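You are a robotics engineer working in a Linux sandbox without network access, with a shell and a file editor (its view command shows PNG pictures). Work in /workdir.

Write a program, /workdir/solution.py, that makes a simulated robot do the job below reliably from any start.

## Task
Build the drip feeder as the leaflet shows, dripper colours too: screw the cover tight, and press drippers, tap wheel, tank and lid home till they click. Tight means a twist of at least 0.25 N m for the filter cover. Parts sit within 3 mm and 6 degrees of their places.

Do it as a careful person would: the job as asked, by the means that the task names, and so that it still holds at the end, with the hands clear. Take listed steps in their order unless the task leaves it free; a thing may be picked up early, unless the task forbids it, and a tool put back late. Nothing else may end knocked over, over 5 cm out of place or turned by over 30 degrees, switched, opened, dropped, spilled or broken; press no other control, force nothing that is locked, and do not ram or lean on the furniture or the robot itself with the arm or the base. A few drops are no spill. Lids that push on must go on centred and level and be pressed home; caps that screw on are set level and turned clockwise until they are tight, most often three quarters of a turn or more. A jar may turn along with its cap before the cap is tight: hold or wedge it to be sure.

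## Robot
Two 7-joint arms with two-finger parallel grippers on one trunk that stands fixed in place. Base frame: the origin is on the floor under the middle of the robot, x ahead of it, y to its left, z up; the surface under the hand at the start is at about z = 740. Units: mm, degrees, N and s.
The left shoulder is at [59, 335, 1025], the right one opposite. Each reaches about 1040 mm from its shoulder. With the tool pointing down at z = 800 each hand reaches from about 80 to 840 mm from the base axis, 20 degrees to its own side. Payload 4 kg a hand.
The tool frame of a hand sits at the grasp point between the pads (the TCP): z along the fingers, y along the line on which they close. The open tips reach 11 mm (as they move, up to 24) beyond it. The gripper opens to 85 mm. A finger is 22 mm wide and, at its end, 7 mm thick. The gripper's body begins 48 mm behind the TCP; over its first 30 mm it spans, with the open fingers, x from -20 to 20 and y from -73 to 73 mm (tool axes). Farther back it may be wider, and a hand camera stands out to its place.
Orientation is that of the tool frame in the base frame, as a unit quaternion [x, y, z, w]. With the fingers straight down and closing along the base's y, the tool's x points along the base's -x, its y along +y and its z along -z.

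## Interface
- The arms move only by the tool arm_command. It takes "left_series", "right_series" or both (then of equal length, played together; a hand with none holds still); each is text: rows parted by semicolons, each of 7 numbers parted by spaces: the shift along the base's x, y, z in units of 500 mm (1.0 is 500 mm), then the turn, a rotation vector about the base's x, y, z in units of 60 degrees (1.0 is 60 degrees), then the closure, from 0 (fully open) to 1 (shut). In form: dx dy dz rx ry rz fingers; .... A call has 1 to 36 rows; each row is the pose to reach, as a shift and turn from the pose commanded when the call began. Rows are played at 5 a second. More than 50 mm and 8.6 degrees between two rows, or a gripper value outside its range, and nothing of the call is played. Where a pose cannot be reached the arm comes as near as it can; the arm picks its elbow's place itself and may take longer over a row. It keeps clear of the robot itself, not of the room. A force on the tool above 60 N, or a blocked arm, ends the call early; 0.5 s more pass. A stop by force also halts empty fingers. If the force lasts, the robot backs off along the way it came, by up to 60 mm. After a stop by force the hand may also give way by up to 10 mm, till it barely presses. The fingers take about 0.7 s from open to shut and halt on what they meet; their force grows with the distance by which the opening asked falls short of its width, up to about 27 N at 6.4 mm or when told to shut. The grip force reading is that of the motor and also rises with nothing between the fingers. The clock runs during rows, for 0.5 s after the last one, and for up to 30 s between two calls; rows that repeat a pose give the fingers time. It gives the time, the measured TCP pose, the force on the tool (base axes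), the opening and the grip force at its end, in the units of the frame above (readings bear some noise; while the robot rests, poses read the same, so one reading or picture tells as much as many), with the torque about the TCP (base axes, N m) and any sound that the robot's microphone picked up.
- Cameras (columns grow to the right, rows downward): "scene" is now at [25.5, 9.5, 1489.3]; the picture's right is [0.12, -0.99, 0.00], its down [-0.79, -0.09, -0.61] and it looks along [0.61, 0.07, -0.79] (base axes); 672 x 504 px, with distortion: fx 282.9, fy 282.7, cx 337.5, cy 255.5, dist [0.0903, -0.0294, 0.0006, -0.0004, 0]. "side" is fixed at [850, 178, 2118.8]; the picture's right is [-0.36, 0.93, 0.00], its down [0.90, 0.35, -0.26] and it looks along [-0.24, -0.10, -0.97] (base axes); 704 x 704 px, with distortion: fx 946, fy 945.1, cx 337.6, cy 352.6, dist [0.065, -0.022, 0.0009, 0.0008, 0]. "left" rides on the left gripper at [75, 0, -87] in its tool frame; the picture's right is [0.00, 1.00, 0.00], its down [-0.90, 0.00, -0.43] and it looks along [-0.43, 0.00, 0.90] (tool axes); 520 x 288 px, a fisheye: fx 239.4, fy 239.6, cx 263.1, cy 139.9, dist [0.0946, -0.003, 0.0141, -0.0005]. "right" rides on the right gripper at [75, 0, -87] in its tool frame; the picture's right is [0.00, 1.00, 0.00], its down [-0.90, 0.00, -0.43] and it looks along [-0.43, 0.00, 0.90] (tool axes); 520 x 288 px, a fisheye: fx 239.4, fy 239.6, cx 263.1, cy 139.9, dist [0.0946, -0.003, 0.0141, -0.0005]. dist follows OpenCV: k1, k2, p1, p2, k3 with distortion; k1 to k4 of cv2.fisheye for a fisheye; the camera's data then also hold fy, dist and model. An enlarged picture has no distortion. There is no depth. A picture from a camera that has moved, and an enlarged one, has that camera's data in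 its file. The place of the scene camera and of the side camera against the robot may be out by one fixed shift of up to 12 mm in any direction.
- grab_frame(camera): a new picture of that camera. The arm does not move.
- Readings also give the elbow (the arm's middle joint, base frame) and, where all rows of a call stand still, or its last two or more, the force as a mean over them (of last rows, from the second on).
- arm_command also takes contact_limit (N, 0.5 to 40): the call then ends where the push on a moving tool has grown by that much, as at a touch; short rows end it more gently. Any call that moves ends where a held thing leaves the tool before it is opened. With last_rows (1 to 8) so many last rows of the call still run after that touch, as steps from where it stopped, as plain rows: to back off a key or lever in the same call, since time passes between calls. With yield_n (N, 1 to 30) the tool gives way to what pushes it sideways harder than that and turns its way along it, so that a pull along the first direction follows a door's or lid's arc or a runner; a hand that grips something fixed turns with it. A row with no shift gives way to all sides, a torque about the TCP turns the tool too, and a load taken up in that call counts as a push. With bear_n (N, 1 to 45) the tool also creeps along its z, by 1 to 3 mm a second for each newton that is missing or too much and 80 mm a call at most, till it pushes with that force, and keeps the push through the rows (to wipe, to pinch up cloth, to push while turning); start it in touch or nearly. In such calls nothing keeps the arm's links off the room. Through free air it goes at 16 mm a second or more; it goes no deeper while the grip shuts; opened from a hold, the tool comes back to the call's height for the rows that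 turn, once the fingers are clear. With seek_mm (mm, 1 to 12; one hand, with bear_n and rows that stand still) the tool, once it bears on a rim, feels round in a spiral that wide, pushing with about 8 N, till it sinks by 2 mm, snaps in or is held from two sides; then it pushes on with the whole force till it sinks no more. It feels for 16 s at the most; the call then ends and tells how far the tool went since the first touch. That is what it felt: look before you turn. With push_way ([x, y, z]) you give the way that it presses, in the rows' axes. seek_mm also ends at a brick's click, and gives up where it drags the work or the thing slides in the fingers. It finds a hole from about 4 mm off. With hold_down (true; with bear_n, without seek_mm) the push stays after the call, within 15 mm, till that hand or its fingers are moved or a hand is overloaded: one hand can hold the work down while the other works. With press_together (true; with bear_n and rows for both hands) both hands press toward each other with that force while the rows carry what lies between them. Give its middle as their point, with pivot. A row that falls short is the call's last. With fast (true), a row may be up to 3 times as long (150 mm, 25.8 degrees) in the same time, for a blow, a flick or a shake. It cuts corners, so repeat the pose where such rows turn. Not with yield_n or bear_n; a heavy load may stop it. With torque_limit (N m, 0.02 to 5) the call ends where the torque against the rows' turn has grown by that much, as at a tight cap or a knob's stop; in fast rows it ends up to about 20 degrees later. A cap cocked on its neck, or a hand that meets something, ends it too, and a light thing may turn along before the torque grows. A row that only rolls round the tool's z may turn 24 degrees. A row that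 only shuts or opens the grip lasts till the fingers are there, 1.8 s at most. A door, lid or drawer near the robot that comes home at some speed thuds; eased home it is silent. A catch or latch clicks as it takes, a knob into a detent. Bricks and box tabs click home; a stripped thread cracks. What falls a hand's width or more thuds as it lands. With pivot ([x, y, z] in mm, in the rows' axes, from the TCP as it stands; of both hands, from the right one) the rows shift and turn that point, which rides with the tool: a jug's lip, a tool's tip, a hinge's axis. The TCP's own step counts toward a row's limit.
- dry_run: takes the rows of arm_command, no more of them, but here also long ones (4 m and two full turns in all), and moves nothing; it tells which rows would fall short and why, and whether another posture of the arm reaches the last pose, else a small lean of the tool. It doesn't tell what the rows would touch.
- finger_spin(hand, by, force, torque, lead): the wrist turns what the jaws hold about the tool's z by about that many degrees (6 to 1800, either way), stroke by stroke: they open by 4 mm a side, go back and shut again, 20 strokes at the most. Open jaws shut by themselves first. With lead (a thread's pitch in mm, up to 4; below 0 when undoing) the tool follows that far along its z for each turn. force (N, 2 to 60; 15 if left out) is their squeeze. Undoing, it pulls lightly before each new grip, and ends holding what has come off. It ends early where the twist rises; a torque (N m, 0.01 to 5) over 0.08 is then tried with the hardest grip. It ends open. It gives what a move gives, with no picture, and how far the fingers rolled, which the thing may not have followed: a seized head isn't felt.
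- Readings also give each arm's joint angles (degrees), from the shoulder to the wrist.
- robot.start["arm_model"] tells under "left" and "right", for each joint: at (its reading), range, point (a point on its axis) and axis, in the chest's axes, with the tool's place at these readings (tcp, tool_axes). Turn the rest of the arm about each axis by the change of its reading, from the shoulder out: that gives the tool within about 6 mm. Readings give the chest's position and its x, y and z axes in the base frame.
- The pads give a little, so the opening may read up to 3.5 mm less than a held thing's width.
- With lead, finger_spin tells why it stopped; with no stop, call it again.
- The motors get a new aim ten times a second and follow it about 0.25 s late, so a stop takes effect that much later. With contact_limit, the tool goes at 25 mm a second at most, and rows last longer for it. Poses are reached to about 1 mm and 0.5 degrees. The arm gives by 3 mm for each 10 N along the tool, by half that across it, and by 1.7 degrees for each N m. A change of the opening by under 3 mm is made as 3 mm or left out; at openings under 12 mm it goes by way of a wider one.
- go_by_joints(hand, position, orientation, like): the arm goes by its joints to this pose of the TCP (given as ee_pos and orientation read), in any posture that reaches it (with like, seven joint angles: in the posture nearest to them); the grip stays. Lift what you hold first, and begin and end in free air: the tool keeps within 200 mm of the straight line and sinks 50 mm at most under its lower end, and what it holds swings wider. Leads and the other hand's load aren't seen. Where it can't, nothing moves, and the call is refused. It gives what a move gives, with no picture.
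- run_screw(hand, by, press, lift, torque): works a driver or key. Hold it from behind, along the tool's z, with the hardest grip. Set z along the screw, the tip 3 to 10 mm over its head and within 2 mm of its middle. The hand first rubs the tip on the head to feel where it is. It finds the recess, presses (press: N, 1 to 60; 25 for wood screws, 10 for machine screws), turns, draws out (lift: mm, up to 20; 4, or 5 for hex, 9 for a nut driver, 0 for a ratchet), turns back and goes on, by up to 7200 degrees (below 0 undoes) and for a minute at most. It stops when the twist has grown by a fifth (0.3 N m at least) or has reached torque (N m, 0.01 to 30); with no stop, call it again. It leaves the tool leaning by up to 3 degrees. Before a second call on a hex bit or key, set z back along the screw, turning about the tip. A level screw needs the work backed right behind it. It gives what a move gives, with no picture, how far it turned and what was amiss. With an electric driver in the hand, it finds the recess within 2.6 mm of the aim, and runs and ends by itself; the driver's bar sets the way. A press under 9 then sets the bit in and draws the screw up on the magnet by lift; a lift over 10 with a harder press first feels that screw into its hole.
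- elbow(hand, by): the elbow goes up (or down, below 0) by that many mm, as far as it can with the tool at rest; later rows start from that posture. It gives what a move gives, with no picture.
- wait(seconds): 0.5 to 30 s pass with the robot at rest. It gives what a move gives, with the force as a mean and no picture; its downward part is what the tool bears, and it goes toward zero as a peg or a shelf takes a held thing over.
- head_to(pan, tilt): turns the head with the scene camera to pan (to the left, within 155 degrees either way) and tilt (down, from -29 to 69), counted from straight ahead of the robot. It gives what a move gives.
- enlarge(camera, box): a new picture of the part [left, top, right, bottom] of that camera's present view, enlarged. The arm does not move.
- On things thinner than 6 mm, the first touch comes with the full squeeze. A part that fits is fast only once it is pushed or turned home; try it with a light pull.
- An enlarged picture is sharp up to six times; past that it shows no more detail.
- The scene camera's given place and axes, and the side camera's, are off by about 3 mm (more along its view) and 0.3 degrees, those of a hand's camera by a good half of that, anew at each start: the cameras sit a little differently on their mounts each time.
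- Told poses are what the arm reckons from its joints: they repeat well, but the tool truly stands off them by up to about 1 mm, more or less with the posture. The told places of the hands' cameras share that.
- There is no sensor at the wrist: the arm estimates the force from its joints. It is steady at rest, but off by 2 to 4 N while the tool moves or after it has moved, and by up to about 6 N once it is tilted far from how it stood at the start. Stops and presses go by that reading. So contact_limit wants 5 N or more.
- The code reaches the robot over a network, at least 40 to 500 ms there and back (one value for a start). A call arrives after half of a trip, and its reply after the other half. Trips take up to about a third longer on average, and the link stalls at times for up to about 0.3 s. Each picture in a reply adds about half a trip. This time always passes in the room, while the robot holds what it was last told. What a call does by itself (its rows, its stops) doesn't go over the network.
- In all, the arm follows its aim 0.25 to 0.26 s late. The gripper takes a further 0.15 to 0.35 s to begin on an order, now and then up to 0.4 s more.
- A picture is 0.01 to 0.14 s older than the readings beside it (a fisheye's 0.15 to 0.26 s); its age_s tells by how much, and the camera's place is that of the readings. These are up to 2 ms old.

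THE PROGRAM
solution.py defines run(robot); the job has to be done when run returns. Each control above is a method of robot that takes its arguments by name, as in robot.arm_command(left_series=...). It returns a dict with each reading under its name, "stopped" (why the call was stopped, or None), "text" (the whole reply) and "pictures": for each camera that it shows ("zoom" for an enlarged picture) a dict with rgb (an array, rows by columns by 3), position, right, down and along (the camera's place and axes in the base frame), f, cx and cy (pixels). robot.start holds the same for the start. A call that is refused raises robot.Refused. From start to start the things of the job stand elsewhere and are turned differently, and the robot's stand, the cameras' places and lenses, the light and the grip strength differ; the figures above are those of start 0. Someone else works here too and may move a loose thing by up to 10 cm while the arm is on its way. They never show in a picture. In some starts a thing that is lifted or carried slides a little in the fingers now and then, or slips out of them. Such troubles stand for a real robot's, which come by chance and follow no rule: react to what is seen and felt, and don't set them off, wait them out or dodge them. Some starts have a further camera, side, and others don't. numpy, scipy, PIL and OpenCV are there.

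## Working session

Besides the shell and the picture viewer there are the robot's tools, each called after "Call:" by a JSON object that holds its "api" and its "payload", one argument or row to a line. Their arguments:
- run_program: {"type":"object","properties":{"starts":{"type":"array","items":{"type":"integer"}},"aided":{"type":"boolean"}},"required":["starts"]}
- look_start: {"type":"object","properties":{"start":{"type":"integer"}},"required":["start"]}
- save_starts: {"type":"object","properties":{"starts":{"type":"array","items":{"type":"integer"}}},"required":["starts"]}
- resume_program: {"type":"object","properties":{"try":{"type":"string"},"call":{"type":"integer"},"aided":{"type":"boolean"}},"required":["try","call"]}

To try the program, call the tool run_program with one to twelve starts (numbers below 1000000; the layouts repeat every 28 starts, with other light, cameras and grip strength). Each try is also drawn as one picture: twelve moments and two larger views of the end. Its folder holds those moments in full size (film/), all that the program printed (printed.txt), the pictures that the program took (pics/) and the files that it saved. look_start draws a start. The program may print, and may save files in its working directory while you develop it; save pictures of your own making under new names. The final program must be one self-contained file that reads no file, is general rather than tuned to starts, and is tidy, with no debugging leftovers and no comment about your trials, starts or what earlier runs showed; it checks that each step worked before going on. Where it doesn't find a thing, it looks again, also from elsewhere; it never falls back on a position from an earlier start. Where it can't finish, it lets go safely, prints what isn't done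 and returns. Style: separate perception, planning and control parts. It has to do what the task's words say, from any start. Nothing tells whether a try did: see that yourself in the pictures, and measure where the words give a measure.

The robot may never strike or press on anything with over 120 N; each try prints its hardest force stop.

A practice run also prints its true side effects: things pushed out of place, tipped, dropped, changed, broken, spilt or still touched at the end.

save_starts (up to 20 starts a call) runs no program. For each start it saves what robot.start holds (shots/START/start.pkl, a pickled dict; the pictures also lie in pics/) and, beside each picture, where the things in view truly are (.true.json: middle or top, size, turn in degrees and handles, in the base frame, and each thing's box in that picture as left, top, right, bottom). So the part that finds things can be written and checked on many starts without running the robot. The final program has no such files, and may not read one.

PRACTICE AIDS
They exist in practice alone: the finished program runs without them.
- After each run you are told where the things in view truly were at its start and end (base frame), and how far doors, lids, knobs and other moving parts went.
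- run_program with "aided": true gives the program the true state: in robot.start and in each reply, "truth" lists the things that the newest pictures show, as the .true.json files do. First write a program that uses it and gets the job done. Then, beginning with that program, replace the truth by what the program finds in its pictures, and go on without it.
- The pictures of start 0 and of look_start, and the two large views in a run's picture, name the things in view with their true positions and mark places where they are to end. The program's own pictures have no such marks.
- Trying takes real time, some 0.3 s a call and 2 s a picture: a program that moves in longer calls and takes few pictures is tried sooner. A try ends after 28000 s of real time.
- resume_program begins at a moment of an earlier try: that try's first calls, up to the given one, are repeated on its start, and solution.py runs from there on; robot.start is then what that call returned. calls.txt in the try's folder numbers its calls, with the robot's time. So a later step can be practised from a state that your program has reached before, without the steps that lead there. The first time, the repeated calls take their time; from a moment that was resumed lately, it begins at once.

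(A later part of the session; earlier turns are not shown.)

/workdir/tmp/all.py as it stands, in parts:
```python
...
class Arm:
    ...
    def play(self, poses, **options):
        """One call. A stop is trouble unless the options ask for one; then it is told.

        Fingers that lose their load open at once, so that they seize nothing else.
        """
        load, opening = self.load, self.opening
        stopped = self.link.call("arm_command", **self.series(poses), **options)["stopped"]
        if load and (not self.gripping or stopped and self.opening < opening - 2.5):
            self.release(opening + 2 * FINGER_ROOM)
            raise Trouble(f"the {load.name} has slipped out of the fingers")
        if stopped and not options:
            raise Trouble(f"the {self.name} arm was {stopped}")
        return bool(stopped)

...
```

Call:
{"api": "run_program", "payload": {
  "starts": [212,213,214,215,216,217,218,219,220,221,222,223]
}}

```text
start 212: the program ran to its end; ended at 968 s after 411 calls; force stops 0; side effects: none; picture: runs/026_start212/film.png
truly, at the start (base frame, mm): filter screen middle [505.0, 295.0, 776.0], turned -90.0 degrees; orange seal middle [727.0, 35.0, 752.0], turned 65.0 degrees; filter cover middle [435.0, 400.0, 770.0], turned 175.0 degrees; feed tank middle [696.0, 482.0, 772.0], turned 44.0 degrees; tank lid middle [707.0, 127.0, 763.0], turned -109.0 degrees; tap wheel middle [710.0, -127.0, 757.0], turned 73.0 degrees; red dripper middle [532.0, -280.0, 750.0], turned -65.0 degrees; green dripper middle [600.0, -175.0, 760.0], turned -32.0 degrees; blue dripper middle [565.0, -80.0, 773.0], turned -90.0 degrees; red dripper middle [537.0, -196.0, 760.0], turned -28.0 degrees; blue dripper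 middle [579.0, -220.0, 760.0], turned 115.0 degrees; green dripper middle [470.0, -260.0, 750.0], turned 115.0 degrees; feeder base middle [557.0, 110.0, 780.0], turned -90.0 degrees; plywood board middle [590.0, 110.0, 755.0], turned -90.0 degrees; straining cloth middle [570.0, -401.0, 760.0], its own corners [[536.0, -345.0, 741.0], [521.0, -445.0, 741.0], [592.0, -480.0, 741.0], [628.0, -305.0, 741.0]], 29% lying open; drip feeder leaflet middle [860.0, 110.0, 873.0], turned -90.0 degrees
truly, at the end (base frame, mm): filter screen middle [594.0, 156.0, 792.0], turned -111.0 degrees; orange seal middle [594.0, 156.0, 819.0], turned 60.0 degrees; filter cover middle [593.0, 156.0, 820.0], turned -165.0 degrees; feed tank middle [593.0, 156.0, 890.0], turned -80.0 degrees; tank lid middle [593.0, 156.0, 954.0], turned -140.0 degrees; tap wheel middle [593.0, 51.0, 797.0], turned 84.0 degrees; red dripper middle [519.0, 211.0, 794.0], turned -159.0 degrees; green dripper middle [519.0, 11.0, 794.0], turned 144.0 degrees; blue dripper middle [519.0, 131.0, 794.0], turned -131.0 degrees; red dripper middle [519.0, 91.0, 794.0], turned 125.0 degrees; blue dripper middle [519.0, 51.0, 794.0], turned -106.0 degrees; green dripper middle [519.0, 171.0, 794.0], turned 167.0 degrees; straining cloth middle [570.0, -401.0, 760.0], its own corners [[536.0, -345.0, 741.0], [521.0, -445.0, 741.0], [592.0, -480.0, 741.0], [628.0, -305.0, 741.0]], 29% lying open
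Setback: the filter screen is not where it was.
The drip feeder is built.

start 213: the program ran to its end; ended at 993 s after 397 calls; force stops 0; side effects: none; picture: runs/026_start213/film.png
truly, at the start (base frame, mm): filter screen middle [505.0, 245.0, 776.0], turned -90.0 degrees; orange seal middle [673.0, 57.0, 756.0], turned 22.0 degrees; filter cover middle [540.0, 412.0, 772.0], turned 96.0 degrees; feed tank middle [644.0, 426.0, 774.0], turned 100.0 degrees; tank lid middle [699.0, 252.0, 763.0], turned -150.0 degrees; tap wheel middle [714.0, -257.0, 757.0], turned -49.0 degrees; red dripper middle [538.0, -167.0, 760.0], turned -35.0 degrees; green dripper middle [438.0, -308.0, 750.0], turned 36.0 degrees; blue dripper middle [551.0, -327.0, 750.0], turned -84.0 degrees; red dripper middle [515.0, -305.0, 750.0], turned 155.0 degrees; blue dripper middle [427.0, -13.0, 750.0], turned -123.0 degrees; green dripper middle [561.0, -266.0, 760.0], turned 64.0 degrees; feeder base middle [557.0, 60.0, 780.0], turned -90.0 degrees; plywood board middle [590.0, 60.0, 755.0], turned -90.0 degrees
truly, at the end (base frame, mm): filter screen middle [593.0, 105.0, 792.0], turned -80.0 degrees; orange seal middle [593.0, 105.0, 819.0], turned -16.0 degrees; filter cover middle [592.0, 105.0, 820.0], turned 10.0 degrees; feed tank middle [592.0, 105.0, 890.0], turned -140.0 degrees; tank lid middle [592.0, 105.0, 954.0], turned -160.0 degrees; tap wheel middle [592.0, 0.0, 797.0], turned -50.0 degrees; red dripper middle [518.0, 40.0, 794.0], turned -134.0 degrees; green dripper middle [518.0, 120.0, 794.0], turned 178.0 degrees; blue dripper middle [518.0, 0.0, 794.0], turned 159.0 degrees; red dripper middle [518.0, 160.0, 794.0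], turned -147.0 degrees; blue dripper middle [518.0, 80.0, 794.0], turned -120.0 degrees; green dripper middle [518.0, -40.0, 794.0], turned -134.0 degrees; straining cloth middle [570.0, -451.0, 760.0], its own corners [[536.0, -395.0, 741.0], [521.0, -495.0, 741.0], [592.0, -530.0, 741.0], [628.0, -355.0, 741.0]], 29% lying open
The drip feeder is built.

start 214: the program ran to its end; ended at 946 s after 432 calls; force stops 0; side effects: none; picture: runs/026_start214/film.png
truly, at the start (base frame, mm): filter screen middle [516.0, 334.0, 776.0], turned -103.0 degrees; orange seal middle [715.0, -34.0, 756.0], turned 161.0 degrees; filter cover middle [430.0, 291.0, 769.0], turned 166.0 degrees; feed tank middle [651.0, 509.0, 767.0], turned -98.0 degrees; tank lid middle [710.0, 47.0, 763.0], turned -166.0 degrees; tap wheel middle [654.0, -329.0, 757.0], turned 16.0 degrees; red dripper middle [565.0, -235.0, 773.0], turned -90.0 degrees; green dripper middle [489.0, -384.0, 750.0], turned -93.0 degrees; blue dripper middle [435.0, -54.0, 750.0], turned -115.0 degrees; red dripper middle [533.0, -366.0, 750.0], turned -32.0 degrees; blue dripper middle [562.0, -323.0, 760.0], turned 107.0 degrees; green dripper middle [539.0, -195.0, 760.0], turned -25.0 degrees; feeder base middle [557.0, 10.0, 780.0], turned -90.0 degrees; plywood board middle [590.0, 10.0, 755.0], turned -90.0 degrees; straining cloth middle [570.0, -501.0, 760.0], its own corners [[536.0, -445.0, 741.0], [521.0, -545.0, 741.0], [592.0, -580.0, 741.0], [628.0, -405.0, 741.0]], 29% lying open; drip feeder leaflet middle [863.0, 24.0, 873.0], turned -90.0 degrees
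truly, at the end (base frame, mm): filter screen middle [593.0, 56.0, 792.0], turned -163.0 degrees; orange seal middle [594.0, 56.0, 819.0], turned 109.0 degrees; filter cover middle [593.0, 56.0, 820.0], turned -151.0 degrees; feed tank middle [593.0, 56.0, 890.0], turned 83.0 degrees; tank lid middle [593.0, 56.0, 954.0], turned -175.0 degrees; tap wheel middle [593.0, -49.0, 797.0], turned 65.0 degrees; red dripper middle [519.0, 111.0, 794.0], turned -71.0 degrees; green dripper middle [519.0, 71.0, 794.0], turned -81.0 degrees; blue dripper middle [519.0, -49.0, 794.0], turned -35.0 degrees; red dripper middle [519.0, -9.0, 794.0], turned -129.0 degrees; blue dripper middle [519.0, 31.0, 794.0], turned 165.0 degrees; green dripper middle [519.0, -89.0, 794.0], turned 165.0 degrees; straining cloth middle [570.0, -501.0, 760.0], its own corners [[536.0, -445.0, 741.0], [521.0, -545.0, 741.0], [592.0, -580.0, 741.0], [628.0, -405.0, 741.0]], 29% lying open
Setback: the fingers missed the red dripper.
The drip feeder is built.

start 215: the program ran to its end; ended at 900 s after 439 calls; force stops 0; side effects: none; picture: runs/026_start215/film.png
truly, at the start (base frame, mm): filter screen middle [555.0, 245.0, 776.0], turned -90.0 degrees; orange seal middle [739.0, 79.0, 756.0], turned -40.0 degrees; filter cover middle [519.0, 374.0, 774.0], turned 77.0 degrees; feed tank middle [808.0, 359.0, 767.0], turned -8.0 degrees; tank lid middle [738.0, 197.0, 763.0], turned 54.0 degrees; tap wheel middle [753.0, -205.0, 757.0], turned 174.0 degrees; red dripper middle [479.0, -62.0, 750.0], turned -97.0 degrees; green dripper middle [637.0, -302.0, 750.0], turned -119.0 degrees; blue dripper middle [581.0, -235.0, 760.0], turned -166.0 degrees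; red dripper middle [588.0, -314.0, 750.0], turned -54.0 degrees; blue dripper middle [572.0, -99.0, 760.0], turned 84.0 degrees; green dripper middle [508.0, -312.0, 750.0], turned -4.0 degrees; feeder base middle [607.0, 60.0, 780.0], turned -90.0 degrees; plywood board middle [640.0, 60.0, 755.0], turned -90.0 degrees; straining cloth middle [620.0, -451.0, 760.0], its own corners [[586.0, -395.0, 741.0], [571.0, -495.0, 741.0], [642.0, -530.0, 741.0], [678.0, -355.0, 741.0]], 29% lying open; drip feeder leaflet middle [917.0, 54.0, 873.0], turned -90.0 degrees
truly, at the end (base frame, mm): filter screen middle [642.0, 105.0, 792.0], turned -90.0 degrees; orange seal middle [643.0, 105.0, 819.0], turned -69.0 degrees; filter cover middle [643.0, 105.0, 820.0], turned 62.0 degrees; feed tank middle [643.0, 105.0, 890.0], turned 3.0 degrees; tank lid middle [643.0, 105.0, 954.0], turned 45.0 degrees; tap wheel middle [642.0, 0.0, 797.0], turned -166.0 degrees; red dripper middle [569.0, 160.0, 794.0], turned -125.0 degrees; green dripper middle [568.0, -40.0, 794.0], turned -45.0 degrees; blue dripper middle [568.0, 0.0, 794.0], turned -42.0 degrees; red dripper middle [568.0, 40.0, 794.0], turned 21.0 degrees; blue dripper middle [569.0, 80.0, 794.0], turned -39.0 degrees; green dripper middle [569.0, 120.0, 794.0], turned -151.0 degrees; straining cloth middle [620.0, -451.0, 760.0], its own corners [[586.0, -395.0, 741.0], [571.0, -495.0, 741.0], [642.0, -530.0, 741.0], [678.0, -355.0, 741.0]], 29% lying open
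Setback: the fingers missed the green dripper.
Setback: the feed tank has slipped out of the fingers.
The drip feeder is built.

start 216: the program ran to its end; ended at 777 s after 379 calls; force stops 0; side effects: none; picture: runs/026_start216/film.png
truly, at the start (base frame, mm): filter screen middle [531.0, 265.0, 776.0], turned 92.0 degrees; orange seal middle [696.0, -22.0, 756.0], turned -124.0 degrees; filter cover middle [497.0, 345.0, 774.0], turned 119.0 degrees; feed tank middle [757.0, 303.0, 773.0], turned 60.0 degrees; tank lid middle [687.0, 117.0, 763.0], turned 126.0 degrees; tap wheel middle [673.0, -211.0, 757.0], turned -121.0 degrees; red dripper middle [446.0, -120.0, 750.0], turned -66.0 degrees; green dripper middle [442.0, -354.0, 750.0], turned 130.0 degrees; blue dripper middle [555.0, -316.0, 760.0], turned 35.0 degrees; red dripper middle [527.0, -148.0, 760.0], turned 147.0 degrees; blue dripper middle [505.0, -235.0, 773.0], turned -90.0 degrees; green dripper middle [511.0, -379.0, 750.0], turned -124.0 degrees; feeder base middle [557.0, 10.0, 780.0], turned -90.0 degrees; plywood board middle [590.0, 10.0, 755.0], turned -90.0 degrees; drip feeder leaflet middle [859.0, 10.0, 873.0], turned -88.0 degrees; straining cloth middle [570.0, -501.0, 760.0], its own corners [[536.0, -445.0, 741.0], [521.0, -545.0, 741.0], [592.0, -580.0, 741.0], [628.0, -405.0, 741.0]], 29% lying open
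truly, at the end (base frame, mm): filter screen middle [593.0, 55.0, 792.0], turned 62.0 degrees; orange seal middle [592.0, 55.0, 819.0], turned -113.0 degrees; filter cover middle [592.0, 55.0, 820.0], turned 42.0 degrees; feed tank middle [592.0, 55.0, 890.0], turned 68.0 degrees; tank lid middle [592.0, 55.0, 954.0], turned 126.0 degrees; tap wheel middle [592.0, -50.0, 797.0], turned -111.0 degrees; red dripper middle [518.0, -10.0, 794.0], turned -170.0 degrees; green dripper middle [518.0, -90.0, 794.0], turned 118.0 degrees; blue dripper middle [518.0, -50.0, 794.0], turned -113.0 degrees; red dripper middle [518.0, 110.0, 794.0], turned 157.0 degrees; blue dripper middle [518.0, 30.0, 794.0], turned -50.0 degrees; green dripper middle [518.0, 70.0, 794.0], turned -91.0 degrees; straining cloth middle [570.0, -501.0, 760.0], its own corners [[536.0, -445.0, 741.0], [521.0, -545.0, 741.0], [592.0, -580.0, 741.0], [628.0, -405.0, 741.0]], 29% lying open
The drip feeder is built.

start 217: the program ran to its end; ended at 841 s after 420 calls; force stops 0; side effects: none; picture: runs/026_start217/film.png
truly, at the start (base frame, mm): filter screen middle [472.0, 320.0, 754.0], turned 88.0 degrees; orange seal middle [776.0, -71.0, 753.0], turned 27.0 degrees; filter cover middle [581.0, 387.0, 764.0], turned 109.0 degrees; feed tank middle [604.0, 283.0, 777.0], turned 90.0 degrees; tank lid middle [756.0, 230.0, 763.0], turned 90.0 degrees; tap wheel middle [670.0, -308.0, 757.0], turned 179.0 degrees; red dripper middle [613.0, -326.0, 760.0], turned -66.0 degrees; green dripper middle [587.0, -215.0, 760.0], turned -30.0 degrees; blue dripper middle [562.0, -143.0, 760.0], turned 70.0 degrees; red dripper middle [594.0, -384.0, 750.0], turned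 146.0 degrees; blue dripper middle [569.0, -346.0, 750.0], turned -58.0 degrees; green dripper middle [490.0, -73.0, 750.0], turned 69.0 degrees; feeder base middle [607.0, 10.0, 780.0], turned -90.0 degrees; straining cloth middle [620.0, -501.0, 760.0], its own corners [[586.0, -445.0, 741.0], [571.0, -545.0, 741.0], [642.0, -580.0, 741.0], [678.0, -405.0, 741.0]], 29% lying open; plywood board middle [640.0, 10.0, 755.0], turned -90.0 degrees
truly, at the end (base frame, mm): filter screen middle [643.0, 56.0, 792.0], turned -13.0 degrees; orange seal middle [643.0, 56.0, 819.0], turned -4.0 degrees; filter cover middle [643.0, 55.0, 820.0], turned 94.0 degrees; feed tank middle [643.0, 55.0, 890.0], turned -107.0 degrees; tank lid middle [643.0, 55.0, 954.0], turned 50.0 degrees; tap wheel middle [643.0, -50.0, 797.0], turned 178.0 degrees; red dripper middle [569.0, -9.0, 794.0], turned 35.0 degrees; green dripper middle [568.0, -89.0, 794.0], turned 9.0 degrees; blue dripper middle [569.0, -49.0, 794.0], turned -44.0 degrees; red dripper middle [569.0, 111.0, 794.0], turned 169.0 degrees; blue dripper middle [569.0, 31.0, 794.0], turned 140.0 degrees; green dripper middle [569.0, 71.0, 794.0], turned 80.0 degrees; straining cloth middle [620.0, -501.0, 760.0], its own corners [[586.0, -445.0, 741.0], [571.0, -545.0, 741.0], [642.0, -580.0, 741.0], [678.0, -405.0, 741.0]], 29% lying open
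The drip feeder is built.

start 218: the program ran to its end; ended at 883 s after 417 calls; force stops 0; side effects: none; picture: runs/026_start218/film.png
truly, at the start (base frame, mm): filter screen middle [505.0, 195.0, 776.0], turned -90.0 degrees; orange seal middle [700.0, 217.0, 756.0], turned -97.0 degrees; filter cover middle [436.0, 321.0, 770.0], turned 23.0 degrees; feed tank middle [791.0, 418.0, 767.0], turned -119.0 degrees; tank lid middle [689.0, 120.0, 763.0], turned 46.0 degrees; tap wheel middle [641.0, -326.0, 757.0], turned 79.0 degrees; red dripper middle [429.0, -39.0, 750.0], turned 12.0 degrees; green dripper middle [525.0, -151.0, 760.0], turned 99.0 degrees; blue dripper middle [426.0, -98.0, 750.0], turned -1.0 degrees; red dripper middle [575.0, -357.0, 750.0], turned 106.0 degrees; blue dripper middle [540.0, -253.0, 760.0], turned -10.0 degrees; green dripper middle [595.0, -248.0, 760.0], turned 11.0 degrees; feeder base middle [557.0, 10.0, 780.0], turned -90.0 degrees; plywood board middle [590.0, 10.0, 755.0], turned -90.0 degrees; straining cloth middle [570.0, -501.0, 760.0], its own corners [[536.0, -445.0, 741.0], [521.0, -545.0, 741.0], [592.0, -580.0, 741.0], [628.0, -405.0, 741.0]], 29% lying open
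truly, at the end (base frame, mm): filter screen middle [593.0, 55.0, 792.0], turned -111.0 degrees; orange seal middle [593.0, 54.0, 819.0], turned -108.0 degrees; filter cover middle [593.0, 55.0, 820.0], turned 56.0 degrees; feed tank middle [593.0, 55.0, 890.0], turned 99.0 degrees; tank lid middle [593.0, 55.0, 954.0], turned 45.0 degrees; tap wheel middle [593.0, -50.0, 797.0], turned 78.0 degrees; red dripper middle [519.0, 110.0, 794.0], turned -121.0 degrees; green dripper middle [519.0, 70.0, 794.0], turned 167.0 degrees; blue dripper middle [519.0, 30.0, 794.0], turned 77.0 degrees; red dripper middle [519.0, -10.0, 794.0], turned 139.0 degrees; blue dripper middle [519.0, -50.0, 794.0], turned 65.0 degrees; green dripper middle [519.0, -90.0, 794.0], turned -34.0 degrees; straining cloth middle [570.0, -501.0, 760.0], its own corners [[536.0, -445.0, 741.0], [521.0, -545.0, 741.0], [592.0, -580.0, 741.0], [628.0, -405.0, 741.0]], 29% lying open
Setback: the fingers missed the blue dripper.
The drip feeder is built.

start 219: the program ran to its end; ended at 1000 s after 417 calls; force stops 0; side effects: none; picture: runs/026_start219/film.png
truly, at the start (base frame, mm): filter screen middle [477.0, 45.0, 766.0], turned 103.0 degrees; orange seal middle [701.0, 268.0, 756.0], turned -107.0 degrees; filter cover middle [614.0, 386.0, 774.0], turned -165.0 degrees; feed tank middle [806.0, 504.0, 767.0], turned -120.0 degrees; tank lid middle [735.0, 179.0, 763.0], turned 96.0 degrees; tap wheel middle [660.0, -174.0, 757.0], turned 127.0 degrees; red dripper middle [528.0, -315.0, 750.0], turned -4.0 degrees; green dripper middle [490.0, -17.0, 750.0], turned 33.0 degrees; blue dripper middle [487.0, -62.0, 750.0], turned 177.0 degrees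; red dripper middle [598.0, -299.0, 750.0], turned -166.0 degrees; blue dripper middle [588.0, -169.0, 760.0], turned -36.0 degrees; green dripper middle [588.0, -262.0, 760.0], turned 5.0 degrees; feeder base middle [607.0, 60.0, 780.0], turned -90.0 degrees; plywood board middle [640.0, 60.0, 755.0], turned -90.0 degrees; straining cloth middle [620.0, -451.0, 760.0], its own corners [[586.0, -395.0, 741.0], [571.0, -495.0, 741.0], [642.0, -530.0, 741.0], [678.0, -355.0, 741.0]], 29% lying open
truly, at the end (base frame, mm): filter screen middle [643.0, 105.0, 792.0], turned 125.0 degrees; orange seal middle [642.0, 105.0, 819.0], turned 161.0 degrees; filter cover middle [643.0, 105.0, 820.0], turned 137.0 degrees; feed tank middle [643.0, 105.0, 890.0], turned -156.0 degrees; tank lid middle [643.0, 105.0, 954.0], turned 96.0 degrees; tap wheel middle [643.0, 0.0, 797.0], turned 129.0 degrees; red dripper middle [569.0, 160.0, 794.0], turned 43.0 degrees; green dripper middle [569.0, -40.0, 794.0], turned -150.0 degrees; blue dripper middle [569.0, 80.0, 794.0], turned 170.0 degrees; red dripper middle [569.0, 40.0, 794.0], turned -169.0 degrees; blue dripper middle [569.0, 0.0, 794.0], turned -150.0 degrees; green dripper middle [569.0, 120.0, 794.0], turned 162.0 degrees; straining cloth middle [620.0, -451.0, 760.0], its own corners [[586.0, -395.0, 741.0], [571.0, -495.0, 741.0], [642.0, -530.0, 741.0], [678.0, -355.0, 741.0]], 29% lying open
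Setback: the orange seal has slipped out of the fingers.
The drip feeder is built.

start 220: the program ran to its end; ended at 898 s after 387 calls; force stops 0; side effects: none; picture: runs/026_start220/film.png
truly, at the start (base frame, mm): filter screen middle [641.0, 245.0, 776.0], turned -129.0 degrees; orange seal middle [798.0, 66.0, 756.0], turned -165.0 degrees; filter cover middle [566.0, 270.0, 774.0], turned 31.0 degrees; feed tank middle [752.0, 457.0, 767.0], turned -93.0 degrees; tank lid middle [798.0, -26.0, 763.0], turned 148.0 degrees; tap wheel middle [816.0, -277.0, 757.0], turned 128.0 degrees; red dripper middle [696.0, -331.0, 760.0], turned -22.0 degrees; green dripper middle [540.0, -142.0, 750.0], turned 65.0 degrees; blue dripper middle [626.0, -207.0, 760.0], turned 0.0 degrees; red dripper middle [670.0, -410.0, 750.0], turned -140.0 degrees; blue dripper middle [634.0, -325.0, 760.0], turned 20.0 degrees; green dripper middle [615.0, -416.0, 750.0], turned -117.0 degrees; feeder base middle [657.0, -40.0, 780.0], turned -90.0 degrees; plywood board middle [690.0, -40.0, 755.0], turned -90.0 degrees
truly, at the end (base frame, mm): filter screen middle [693.0, 6.0, 792.0], turned -119.0 degrees; orange seal middle [694.0, 6.0, 819.0], turned 155.0 degrees; filter cover middle [693.0, 5.0, 820.0], turned 57.0 degrees; feed tank middle [693.0, 5.0, 890.0], turned 86.0 degrees; tank lid middle [693.0, 5.0, 954.0], turned 168.0 degrees; tap wheel middle [693.0, -100.0, 797.0], turned 177.0 degrees; red dripper middle [619.0, -60.0, 794.0], turned 74.0 degrees; green dripper middle [619.0, 20.0, 794.0], turned 119.0 degrees; blue dripper middle [619.0, -20.0, 794.0], turned -136.0 degrees; red dripper middle [619.0, 60.0,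 794.0], turned 159.0 degrees; blue dripper middle [619.0, -100.0, 794.0], turned 134.0 degrees; green dripper middle [619.0, -140.0, 794.0], turned 100.0 degrees; straining cloth middle [670.0, -551.0, 760.0], its own corners [[636.0, -495.0, 741.0], [621.0, -595.0, 741.0], [692.0, -630.0, 741.0], [728.0, -455.0, 741.0]], 29% lying open
The drip feeder is built.

start 221: the program ran to its end; ended at 1124 s after 446 calls; force stops 0; side effects: none; picture: runs/026_start221/film.png
truly, at the start (base frame, mm): filter screen middle [467.0, 285.0, 776.0], turned 90.0 degrees; orange seal middle [731.0, -18.0, 750.0], turned 168.0 degrees; filter cover middle [541.0, 337.0, 764.0], turned -75.0 degrees; feed tank middle [738.0, 291.0, 774.0], turned -46.0 degrees; tank lid middle [693.0, 59.0, 763.0], turned 93.0 degrees; tap wheel middle [664.0, -321.0, 757.0], turned -62.0 degrees; red dripper middle [533.0, -427.0, 750.0], turned -152.0 degrees; green dripper middle [540.0, -228.0, 760.0], turned 3.0 degrees; blue dripper middle [398.0, -106.0, 750.0], turned 20.0 degrees; red dripper middle [429.0, -150.0, 750.0], turned -107.0 degrees; blue dripper middle [523.0, -365.0, 760.0], turned 139.0 degrees; green dripper middle [581.0, -402.0, 750.0], turned -31.0 degrees; feeder base middle [557.0, -40.0, 780.0], turned -90.0 degrees; plywood board middle [590.0, -40.0, 755.0], turned -90.0 degrees; drip feeder leaflet middle [860.0, -40.0, 873.0], turned -90.0 degrees
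truly, at the end (base frame, mm): filter screen middle [593.0, 6.0, 792.0], turned 30.0 degrees; orange seal middle [594.0, 6.0, 819.0], turned -145.0 degrees; filter cover middle [593.0, 5.0, 820.0], turned -152.0 degrees; feed tank middle [593.0, 5.0, 890.0], turned -101.0 degrees; tank lid middle [593.0, 5.0, 954.0], turned -135.0 degrees; tap wheel middle [593.0, -100.0, 797.0], turned -53.0 degrees; red dripper middle [520.0, 61.0, 794.0], turned 170.0 degrees; green dripper middle [519.0, 21.0, 794.0], turned -56.0 degrees; blue dripper middle [519.0, -19.0, 794.0], turned 24.0 degrees; red dripper middle [519.0, -59.0, 794.0], turned -59.0 degrees; blue dripper middle [519.0, -99.0, 794.0], turned -85.0 degrees; green dripper middle [519.0, -139.0, 794.0], turned -170.0 degrees; straining cloth middle [570.0, -551.0, 760.0], its own corners [[536.0, -495.0, 741.0], [521.0, -595.0, 741.0], [592.0, -630.0, 741.0], [628.0, -455.0, 741.0]], 29% lying open
Setback: the right hand finds no clear way.
Setback: the right hand finds no clear way.
Setback: the right hand finds no clear way.
Setback: the right hand finds no clear way.
Setback: the right hand finds no clear way.
Setback: the right hand finds no clear way.
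Setback: the right hand finds no clear way.
Setback: the right hand finds no clear way.
Setback: the right hand finds no clear way.
Setback: the right hand finds no clear way.
Setback: the right hand finds no clear way.
Setback: the right hand finds no clear way.
Setback: the right hand finds no clear way.
Setback: the right hand finds no clear way.
Setback: the right hand finds no clear way.
The drip feeder is built.

start 222: the program ran to its end; ended at 928 s after 429 calls; force stops 0; side effects: none; picture: runs/026_start222/film.png
truly, at the start (base frame, mm): filter screen middle [524.0, 318.0, 766.0], turned -16.0 degrees; orange seal middle [692.0, 54.0, 756.0], turned -163.0 degrees; filter cover middle [565.0, 231.0, 774.0], turned -2.0 degrees; feed tank middle [651.0, 359.0, 767.0], turned 7.0 degrees; tank lid middle [705.0, 145.0, 763.0], turned -90.0 degrees; tap wheel middle [666.0, -339.0, 757.0], turned 140.0 degrees; red dripper middle [527.0, -197.0, 760.0], turned 96.0 degrees; green dripper middle [424.0, -85.0, 750.0], turned 175.0 degrees; blue dripper middle [457.0, -414.0, 750.0], turned 1.0 degrees; red dripper middle [533.0, -317.0, 760.0], turned 139.0 degrees; blue dripper middle [526.0, -408.0, 750.0], turned 9.0 degrees; green dripper middle [539.0, -240.0, 760.0], turned -15.0 degrees; feeder base middle [557.0, -40.0, 780.0], turned -90.0 degrees; plywood board middle [590.0, -40.0, 755.0], turned -90.0 degrees; straining cloth middle [570.0, -551.0, 760.0], its own corners [[536.0, -495.0, 741.0], [521.0, -595.0, 741.0], [592.0, -630.0, 741.0], [628.0, -455.0, 741.0]], 29% lying open; drip feeder leaflet middle [851.0, -30.0, 873.0], turned -90.0 degrees
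truly, at the end (base frame, mm): filter screen middle [593.0, 5.0, 792.0], turned 14.0 degrees; orange seal middle [593.0, 5.0, 819.0], turned 166.0 degrees; filter cover middle [592.0, 5.0, 820.0], turned -47.0 degrees; feed tank middle [592.0, 5.0, 890.0], turned -62.0 degrees; tank lid middle [592.0, 5.0, 954.0], turned -99.0 degrees; tap wheel middle [592.0, -100.0, 797.0], turned 130.0 degrees; red dripper middle [519.0, 60.0, 794.0], turned 35.0 degrees; green dripper middle [518.0, 20.0, 794.0], turned -155.0 degrees; blue dripper middle [518.0, -100.0, 794.0], turned 159.0 degrees; red dripper middle [518.0, -60.0, 794.0], turned -58.0 degrees; blue dripper middle [518.0, -20.0, 794.0], turned 180.0 degrees; green dripper middle [518.0, -140.0, 794.0], turned -125.0 degrees; straining cloth middle [570.0, -551.0, 760.0], its own corners [[536.0, -495.0, 741.0], [521.0, -595.0, 741.0], [592.0, -630.0, 741.0], [628.0, -455.0, 741.0]], 29% lying open
Setback: the fingers met something on their way to the green dripper.
The drip feeder is built.

start 223: the program ran to its end; ended at 896 s after 399 calls; force stops 0; side effects: none; picture: runs/026_start223/film.png
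truly, at the start (base frame, mm): filter screen middle [529.0, 390.0, 754.0], turned 1.0 degrees; orange seal middle [691.0, -1.0, 756.0], turned -137.0 degrees; filter cover middle [431.0, 313.0, 769.0], turned 113.0 degrees; feed tank middle [655.0, 514.0, 767.0], turned -96.0 degrees; tank lid middle [688.0, 177.0, 763.0], turned -59.0 degrees; tap wheel middle [666.0, -304.0, 757.0], turned 164.0 degrees; red dripper middle [469.0, -367.0, 750.0], turned -67.0 degrees; green dripper middle [438.0, -88.0, 750.0], turned 98.0 degrees; blue dripper middle [495.0, -155.0, 760.0], turned 107.0 degrees; red dripper middle [583.0, -344.0, 750.0], turned 147.0 degrees; blue dripper middle [505.0, -289.0, 773.0], turned 136.0 degrees; green dripper middle [548.0, -356.0, 750.0], turned 9.0 degrees; feeder base middle [557.0, 10.0, 780.0], turned -90.0 degrees; plywood board middle [590.0, 10.0, 755.0], turned -90.0 degrees
truly, at the end (base frame, mm): filter screen middle [593.0, 55.0, 792.0], turned 35.0 degrees; orange seal middle [593.0, 55.0, 819.0], turned -105.0 degrees; filter cover middle [593.0, 55.0, 820.0], turned 50.0 degrees; feed tank middle [593.0, 55.0, 890.0], turned 103.0 degrees; tank lid middle [593.0, 55.0, 954.0], turned -79.0 degrees; tap wheel middle [593.0, -50.0, 797.0], turned -175.0 degrees; red dripper middle [519.0, 110.0, 794.0], turned -70.0 degrees; green dripper middle [519.0, -90.0, 794.0], turned 47.0 degrees; blue dripper middle [519.0, -50.0, 794.0], turned -60.0 degrees; red dripper middle [519.0, -10.0, 794.0], turned 168.0 degrees; blue dripper middle [519.0, 30.0, 794.0], turned -165.0 degrees; green dripper middle [519.0, 70.0, 794.0], turned 165.0 degrees; straining cloth middle [570.0, -501.0, 760.0], its own corners [[536.0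, -445.0, 741.0], [521.0, -545.0, 741.0], [592.0, -580.0, 741.0], [628.0, -405.0, 741.0]], 29% lying open
The drip feeder is built.
```

```bash
cd /workdir && awk '{print $2, $4}' runs/026_start221/calls.txt | awk '{ if ($2==p) {n++} else { if (p!="") printf "%s:%s×%d ", t, p, n; p=$2; n=1; t=$1 } } END {print p, n}' | sed 's/arm_command/A/g; s/dry_run/d/g; s/enlarge/e/g; s/×1 / /g' | fold -w 200; cat tmp/dev.py | head -120
```

```text
0.6:d 6.0:A 6.4:d 11.9:A 12.3:d 15.6:A 16.0:e 16.6:d 22.1:A 22.5:d 27.9:A 28.3:d 30.8:A 31.2:e 32.8:head_to 33.1:grab_frame 34.0:e×8 42.4:d 46.7:A 47.0:e 77.6:d 81.9:A 82.4:d 88.8:A 89.2:e 91.7:A×5 10
0.0:d 106.1:A 106.6:e×3 110.1:A 110.5:e×3 113.9:A×7 135.0:d 139.6:A 140.0:e 142.9:A×5 151.3:d 159.4:A 159.7:d 161.4:A 161.8:e×3 165.2:A 165.6:e×3 168.6:A×8 190.5:d 195.2:A 195.7:e 198.2:A×5 206.5:d 21
1.7:A 212.1:e×3 215.4:A 215.8:e×3 218.8:A×7 236.6:d 242.1:A 242.5:d 246.2:A 246.6:e 249.0:A×5 257.0:d 264.3:A 264.7:e×3 268.1:A 268.4:e×3 271.4:A×8 294.8:d 300.2:A 300.6:d 305.1:A 305.5:e 308.4:A×5 31
6.9:d 321.6:A×4 328.2:e 333.2:d 336.9:A 337.3:e 340.2:A×5 348.5:d 356.6:A 356.9:d 358.8:A 359.2:e×3 362.7:A 363.1:e×3 366.1:A 366.5:e×3 369.6:A×8 391.2:d 396.1:A 396.4:e 399.4:A×5 407.6:d 411.1:A×4 41
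7.8:e 420.0:d 425.5:A 425.9:d 430.1:A 430.4:e 433.0:A×5 441.1:d 446.8:A 447.2:e×3 450.9:A 451.4:e×3 454.6:A×7 470.8:d 474.2:A 474.6:e 477.9:A×5 486.0:d 490.5:A 490.9:e×3 494.8:A 495.1:e×3 498.5:A×5 51
5.6:d 520.6:A 521.0:d 524.0:A 524.3:e 527.2:A×5 535.5:d 540.8:A 541.2:e×3 544.8:A 545.1:e×3 548.5:A×4 558.7:d 564.1:A 564.5:e×3 568.8:d 575.7:A 576.1:d 580.6:A 580.9:e 583.5:A×5 591.9:d 595.5:A 595.9:
e×4 601.3:A 601.6:e×4 605.5:A×4 612.3:d 616.0:A 616.4:e×3 620.2:d 625.8:A 626.3:d 629.8:A 630.1:e 633.0:A×5 641.6:d 647.3:A 647.6:e×3 651.2:A 651.5:e×3 654.8:A×4 661.8:d 666.9:A 667.3:e×3 670.0:d 676.
6:A 677.0:d 681.2:A 681.6:e×2 686.1:A 755.0:finger_spin×5 832.3:A 832.8:d 836.0:A 836.4:e×3 842.3:d 847.8:A 848.2:d 851.5:A 852.0:e 855.1:A×5 863.1:d 868.8:A 869.2:e×3 872.9:A 873.2:e×3 876.7:A×8 903.
4:d 909.0:A 909.4:d 917.5:A 917.8:d 921.3:A 921.7:e 924.7:A×5 937.9:e×15 1024.7:d 1032.8:A 1033.2:d 1041.3:A 1041.7:d 1045.2:A×4 1051.8:e 1053.8:d 1058.8:A 1059.2:e×8 1068.5:d 1074.0:A 1074.3:d 1077.4
:A 1077.8:e 1080.9:A×5 1089.1:d 1094.5:A 1094.9:e×3 1099.0:A 1099.3:e×3 1102.9:A×7 1118.5:d A 1

# ---- dev helpers
import builtins,json,time,pickle,traceback
_log=open('log.txt','w')
np.set_printoptions(precision=1,suppress=True,linewidth=200)
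def note(*a): builtins.print(*[round(x,2) if isinstance(x,float) else x for x in a],file=_log,flush=True)
def print(*a):
    note('PRINT',*a)
    if not a[0].startswith('Setback'): builtins.print(*a)
_S=dict(n=0,calls=0,link=None,views=[])
_call=Link.call
def _dev_call(self,name,**k):
    _S['link']=self; _S['calls']+=1
    try: r=_call(self,name,**k)
    except Trouble as e: note('  REFUSED',e); raise
    if name in('enlarge','grab_frame','head_to'): return r
    if name=='dry_run':
        if 'fall short' in r['text']: note('  dry',r['text'][:300].replace('\n',' '))
        return r
    hands=[h for h in('left','right') if h+'_series' in k or k.get('hand')==h]
    extra=[l for l in r['text'].split('\n') if l.strip() and not l.startswith(('left_','right_','chest','head','time','left j','right j','truth'))]
    opts={a:b for a,b in k.items() if not a.endswith('series') and a not in('hand','position','orientation','like')}
    for h in hands or ['right']:
        rows=k[h+'_series'].count(';')+1 if h+'_series' in k else name
        note(f"  #{_S['calls']} t{r['time']:.0f} {h[0]} {rows}",*[f'{a}={b}' for a,b in opts.items()],'p',vec(*r[h+'_ee_pos']),'F',vec(*r[h+'_wrist_force']),'Tz',r[h+'_torque'][2],'o',r[h+'_opening'],'g',r[h+'_grasp_force'],*(['STOP',r['stopped']] if r['stopped'] else []),*extra)
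    return r
Link.call=_dev_call
def _save(view,tag,things=(),blockers=(),**data):
    n=_S['n']; _S['n']+=1
    im=np.clip((view.rgb[:,:,::-1]/255.)**.8*255,0,255).astype(np.uint8).copy()
    for t in things:
        if t is None: continue
        for p in view.project(unhidden(*t.outline(view.eye),view.eye,blockers)[0]): cv2.circle(im,tuple(np.round(p*16).astype(int)),14,(255,0,255),-1,cv2.LINE_AA,4)
    cv2.putText(im,f'{n} {tag}',(4,22),0,.75,(0,255,255),2)
    cv2.imwrite(f'd{n:03d}.jpg',im)
    def plain(x):
        if isinstance(x,Part): return ('Part',x.shape.name,x.colour,x.centre,x.axis,x.spoke,x.score)
        if isinstance(x,Gripper): return ('Gripper',x.tool.p,x.tool.R,x.opening)
        if isinstance(x,Fixture): return (type(x).__name__,x.frame.p,x.frame.R,x.score)
        if isinstance(x,World): return ('World',plain(x.board),plain(x.feeder),plain(x.leaflet),[(h.origin,h.cell,h.outline_distance.astype(np.float32)) for h in x.heaps],plain(x.loose),plain(x.built),x.table)
        if isinstance(x,list): return [plain(y) for y in x]
        if isinstance(x,Shape): return ('Shape',x.name)
        return x
    pickle.dump(dict(tag=tag,png=cv2.imencode('.png',view.rgb)[1],p=view.frame.p,R=view.frame.R,focal=view.focal,middle=view.middle,truth=_S['link'].readings.get('truth'),**{k:plain(x) for k,x in data.items()}),open(f'd{n:03d}.pkl','wb'))
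    return n
def _true(part):
    T=[t for t in _S['link'].readings.get('truth') or [] if t['name']==part.name]
    if not T: return ''
    t=min(T,key=lambda t:norm(part.centre-t['centre'])); return f"err {part.centre-t['centre']} tilt {t['tilt']}/{angle_between(part.axis,UP):.0f}"
def _hook(name,after):
    owner,_,attr=name.rpartition('.')
    if (attr not in globals()) if not owner else not hasattr(globals()[owner],attr): return
    f=getattr(globals()[owner],attr) if owner else globals()[attr]
    def g(*a,**k):
        t=time.process_time(); r=f(*a,**k); after(r,time.process_time()-t,*a,**k); return r
    setattr(globals()[owner],attr,g) if owner else globals().__setitem__(attr,g)
def _h(r,t,view,world,part,gripper):
    n=_save(view,'again',[r],gripper.solids(),world=world,part=part,gripper=gripper)
    note(f' d{n} again',part.name,*(('moved',r.centre-part.centre,'ax',r.axis.round(2).tolist(),'s',r.score,_true(r)) if r else ('NONE',_true(part))))
_hook('find_again',_h)
def _h(r,t,view,gripper,part):
    n=_save(view,'held',[r],gripper.solids(),part=part,gripper=gripper)
    note(f' d{n} held',*(('slid',(r.centre-part.centre)@gripper.tool.R,'swung',rotvec(align(part.axis,r.axis))@gripper.tool.R,'s',r.score,_true(r)) if r else ('NONE',_true(part))))
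_hook('fit_held',_h)
def _h(r,t,view,world,wanted,hidden):
    n=_save(view,'survey',r,world=world,wanted=[(s.name,c) for s,c in wanted])
    note(f' d{n} survey {len(r)}/{len(wanted)} {t:.0f}s',[round(p.score*100) for p in r])
_hook('find_loose',_h)
def _h(g,t,*a):
    if g is None: return note('== NO GRASP',f'{t:.1f}s')
    note(f'== {g.part.name} {"fit" if g.seat else "SHIFT"} {g.arm.name} c{g.cost:.1f} at',g.part.centre,'ax',g.part.axis@g.tool.R,'mid',g.tool.to_local(g.part.centre),'open',g.opening,'z',g.tool.R[:,2],'gz',g.goal.R[:,2],f'{t:.1f}s')
_hook('plan_next_grasp',_h)
_hook('find_fixtures',lambda r,t,v: note('fixtures',r.board.score,r.feeder.score,r.leaflet.score,r.table.round().tolist()))
_hook('read_colour_order',lambda r,t,*a: note('colours',r))
_hook('Workcell.get_bearings',lambda r,t,b: note('prepared head',b.head.correction,'feeder',b.world.feeder.centre,b.world.feeder.score,'board',b.world.board.centre,'cams',*[a.camera.correction for a in b.arms]))
_fe=fit_edges
def fit_edges(*a,**k):
    r=_S['fit']=_fe(*a,**k); return r
def _h(r,t,view,world,point,blockers,slack):
    f=_S['fit']; n=_save(view,'mate',[f.thing],blockers,world=world,point=point,gripper=_S['arm'].gripper,held=[_S['arm'].held] if _S['arm'].load else [])
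    note(f' d{n} mate',r and (f.thing.centre-point,round(float(rotvec(r.frame.R@world.feeder.frame.R.T)[2]),1)),'hit',round(f.hit),'sup',f.support)
_hook('fit_feeder',_h)
def _h(r,t,view,part,blockers):
    f=_S['fit']; n=_save(view,'upright',[f.thing],blockers,part=part,gripper=_S['arm'].gripper)
    note(f' d{n} upright',part.name,r and r.centre-part.centre,'hit',round(f.hit),'sup',f.support,_true(f.thing))
_hook('fit_upright',_h)
def _h(r,t,view,part,blockers):
    n=_save(view,'seated',[r],blockers,part=part,gripper=_S['arm'].gripper)
    note(f' d{n} seated',part.name,*((r.centre-part.centre,'lean',angle_between(r.axis,UP),_true(r)) if r else ('NONE',_true(part))))
_hook('fit_seated',_h)
_play=Arm.play
def _dev_play(self,*a,**k): _S['arm']=self; return _play(self,*a,**k)
Arm.play=_dev_play
_hook('Builder.insert',lambda r,t,b,arm,home,f: note(' inserted',r,arm.tool.p-home.p))
_wp=PathPlanner.waypoints
def _dev_wp(self,*a): note('  WAYPOINTS'); return _wp(self,*a)
PathPlanner.waypoints=_dev_wp
_run=run
def run(robot):
    try: _run(robot)
    except Exception: note(traceback.format_exc()); builtins.print('DEV CRASH')
    note('END cpu',time.process_time(),'t',_S['link'].readings['time'],'calls',_S['calls'])
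```

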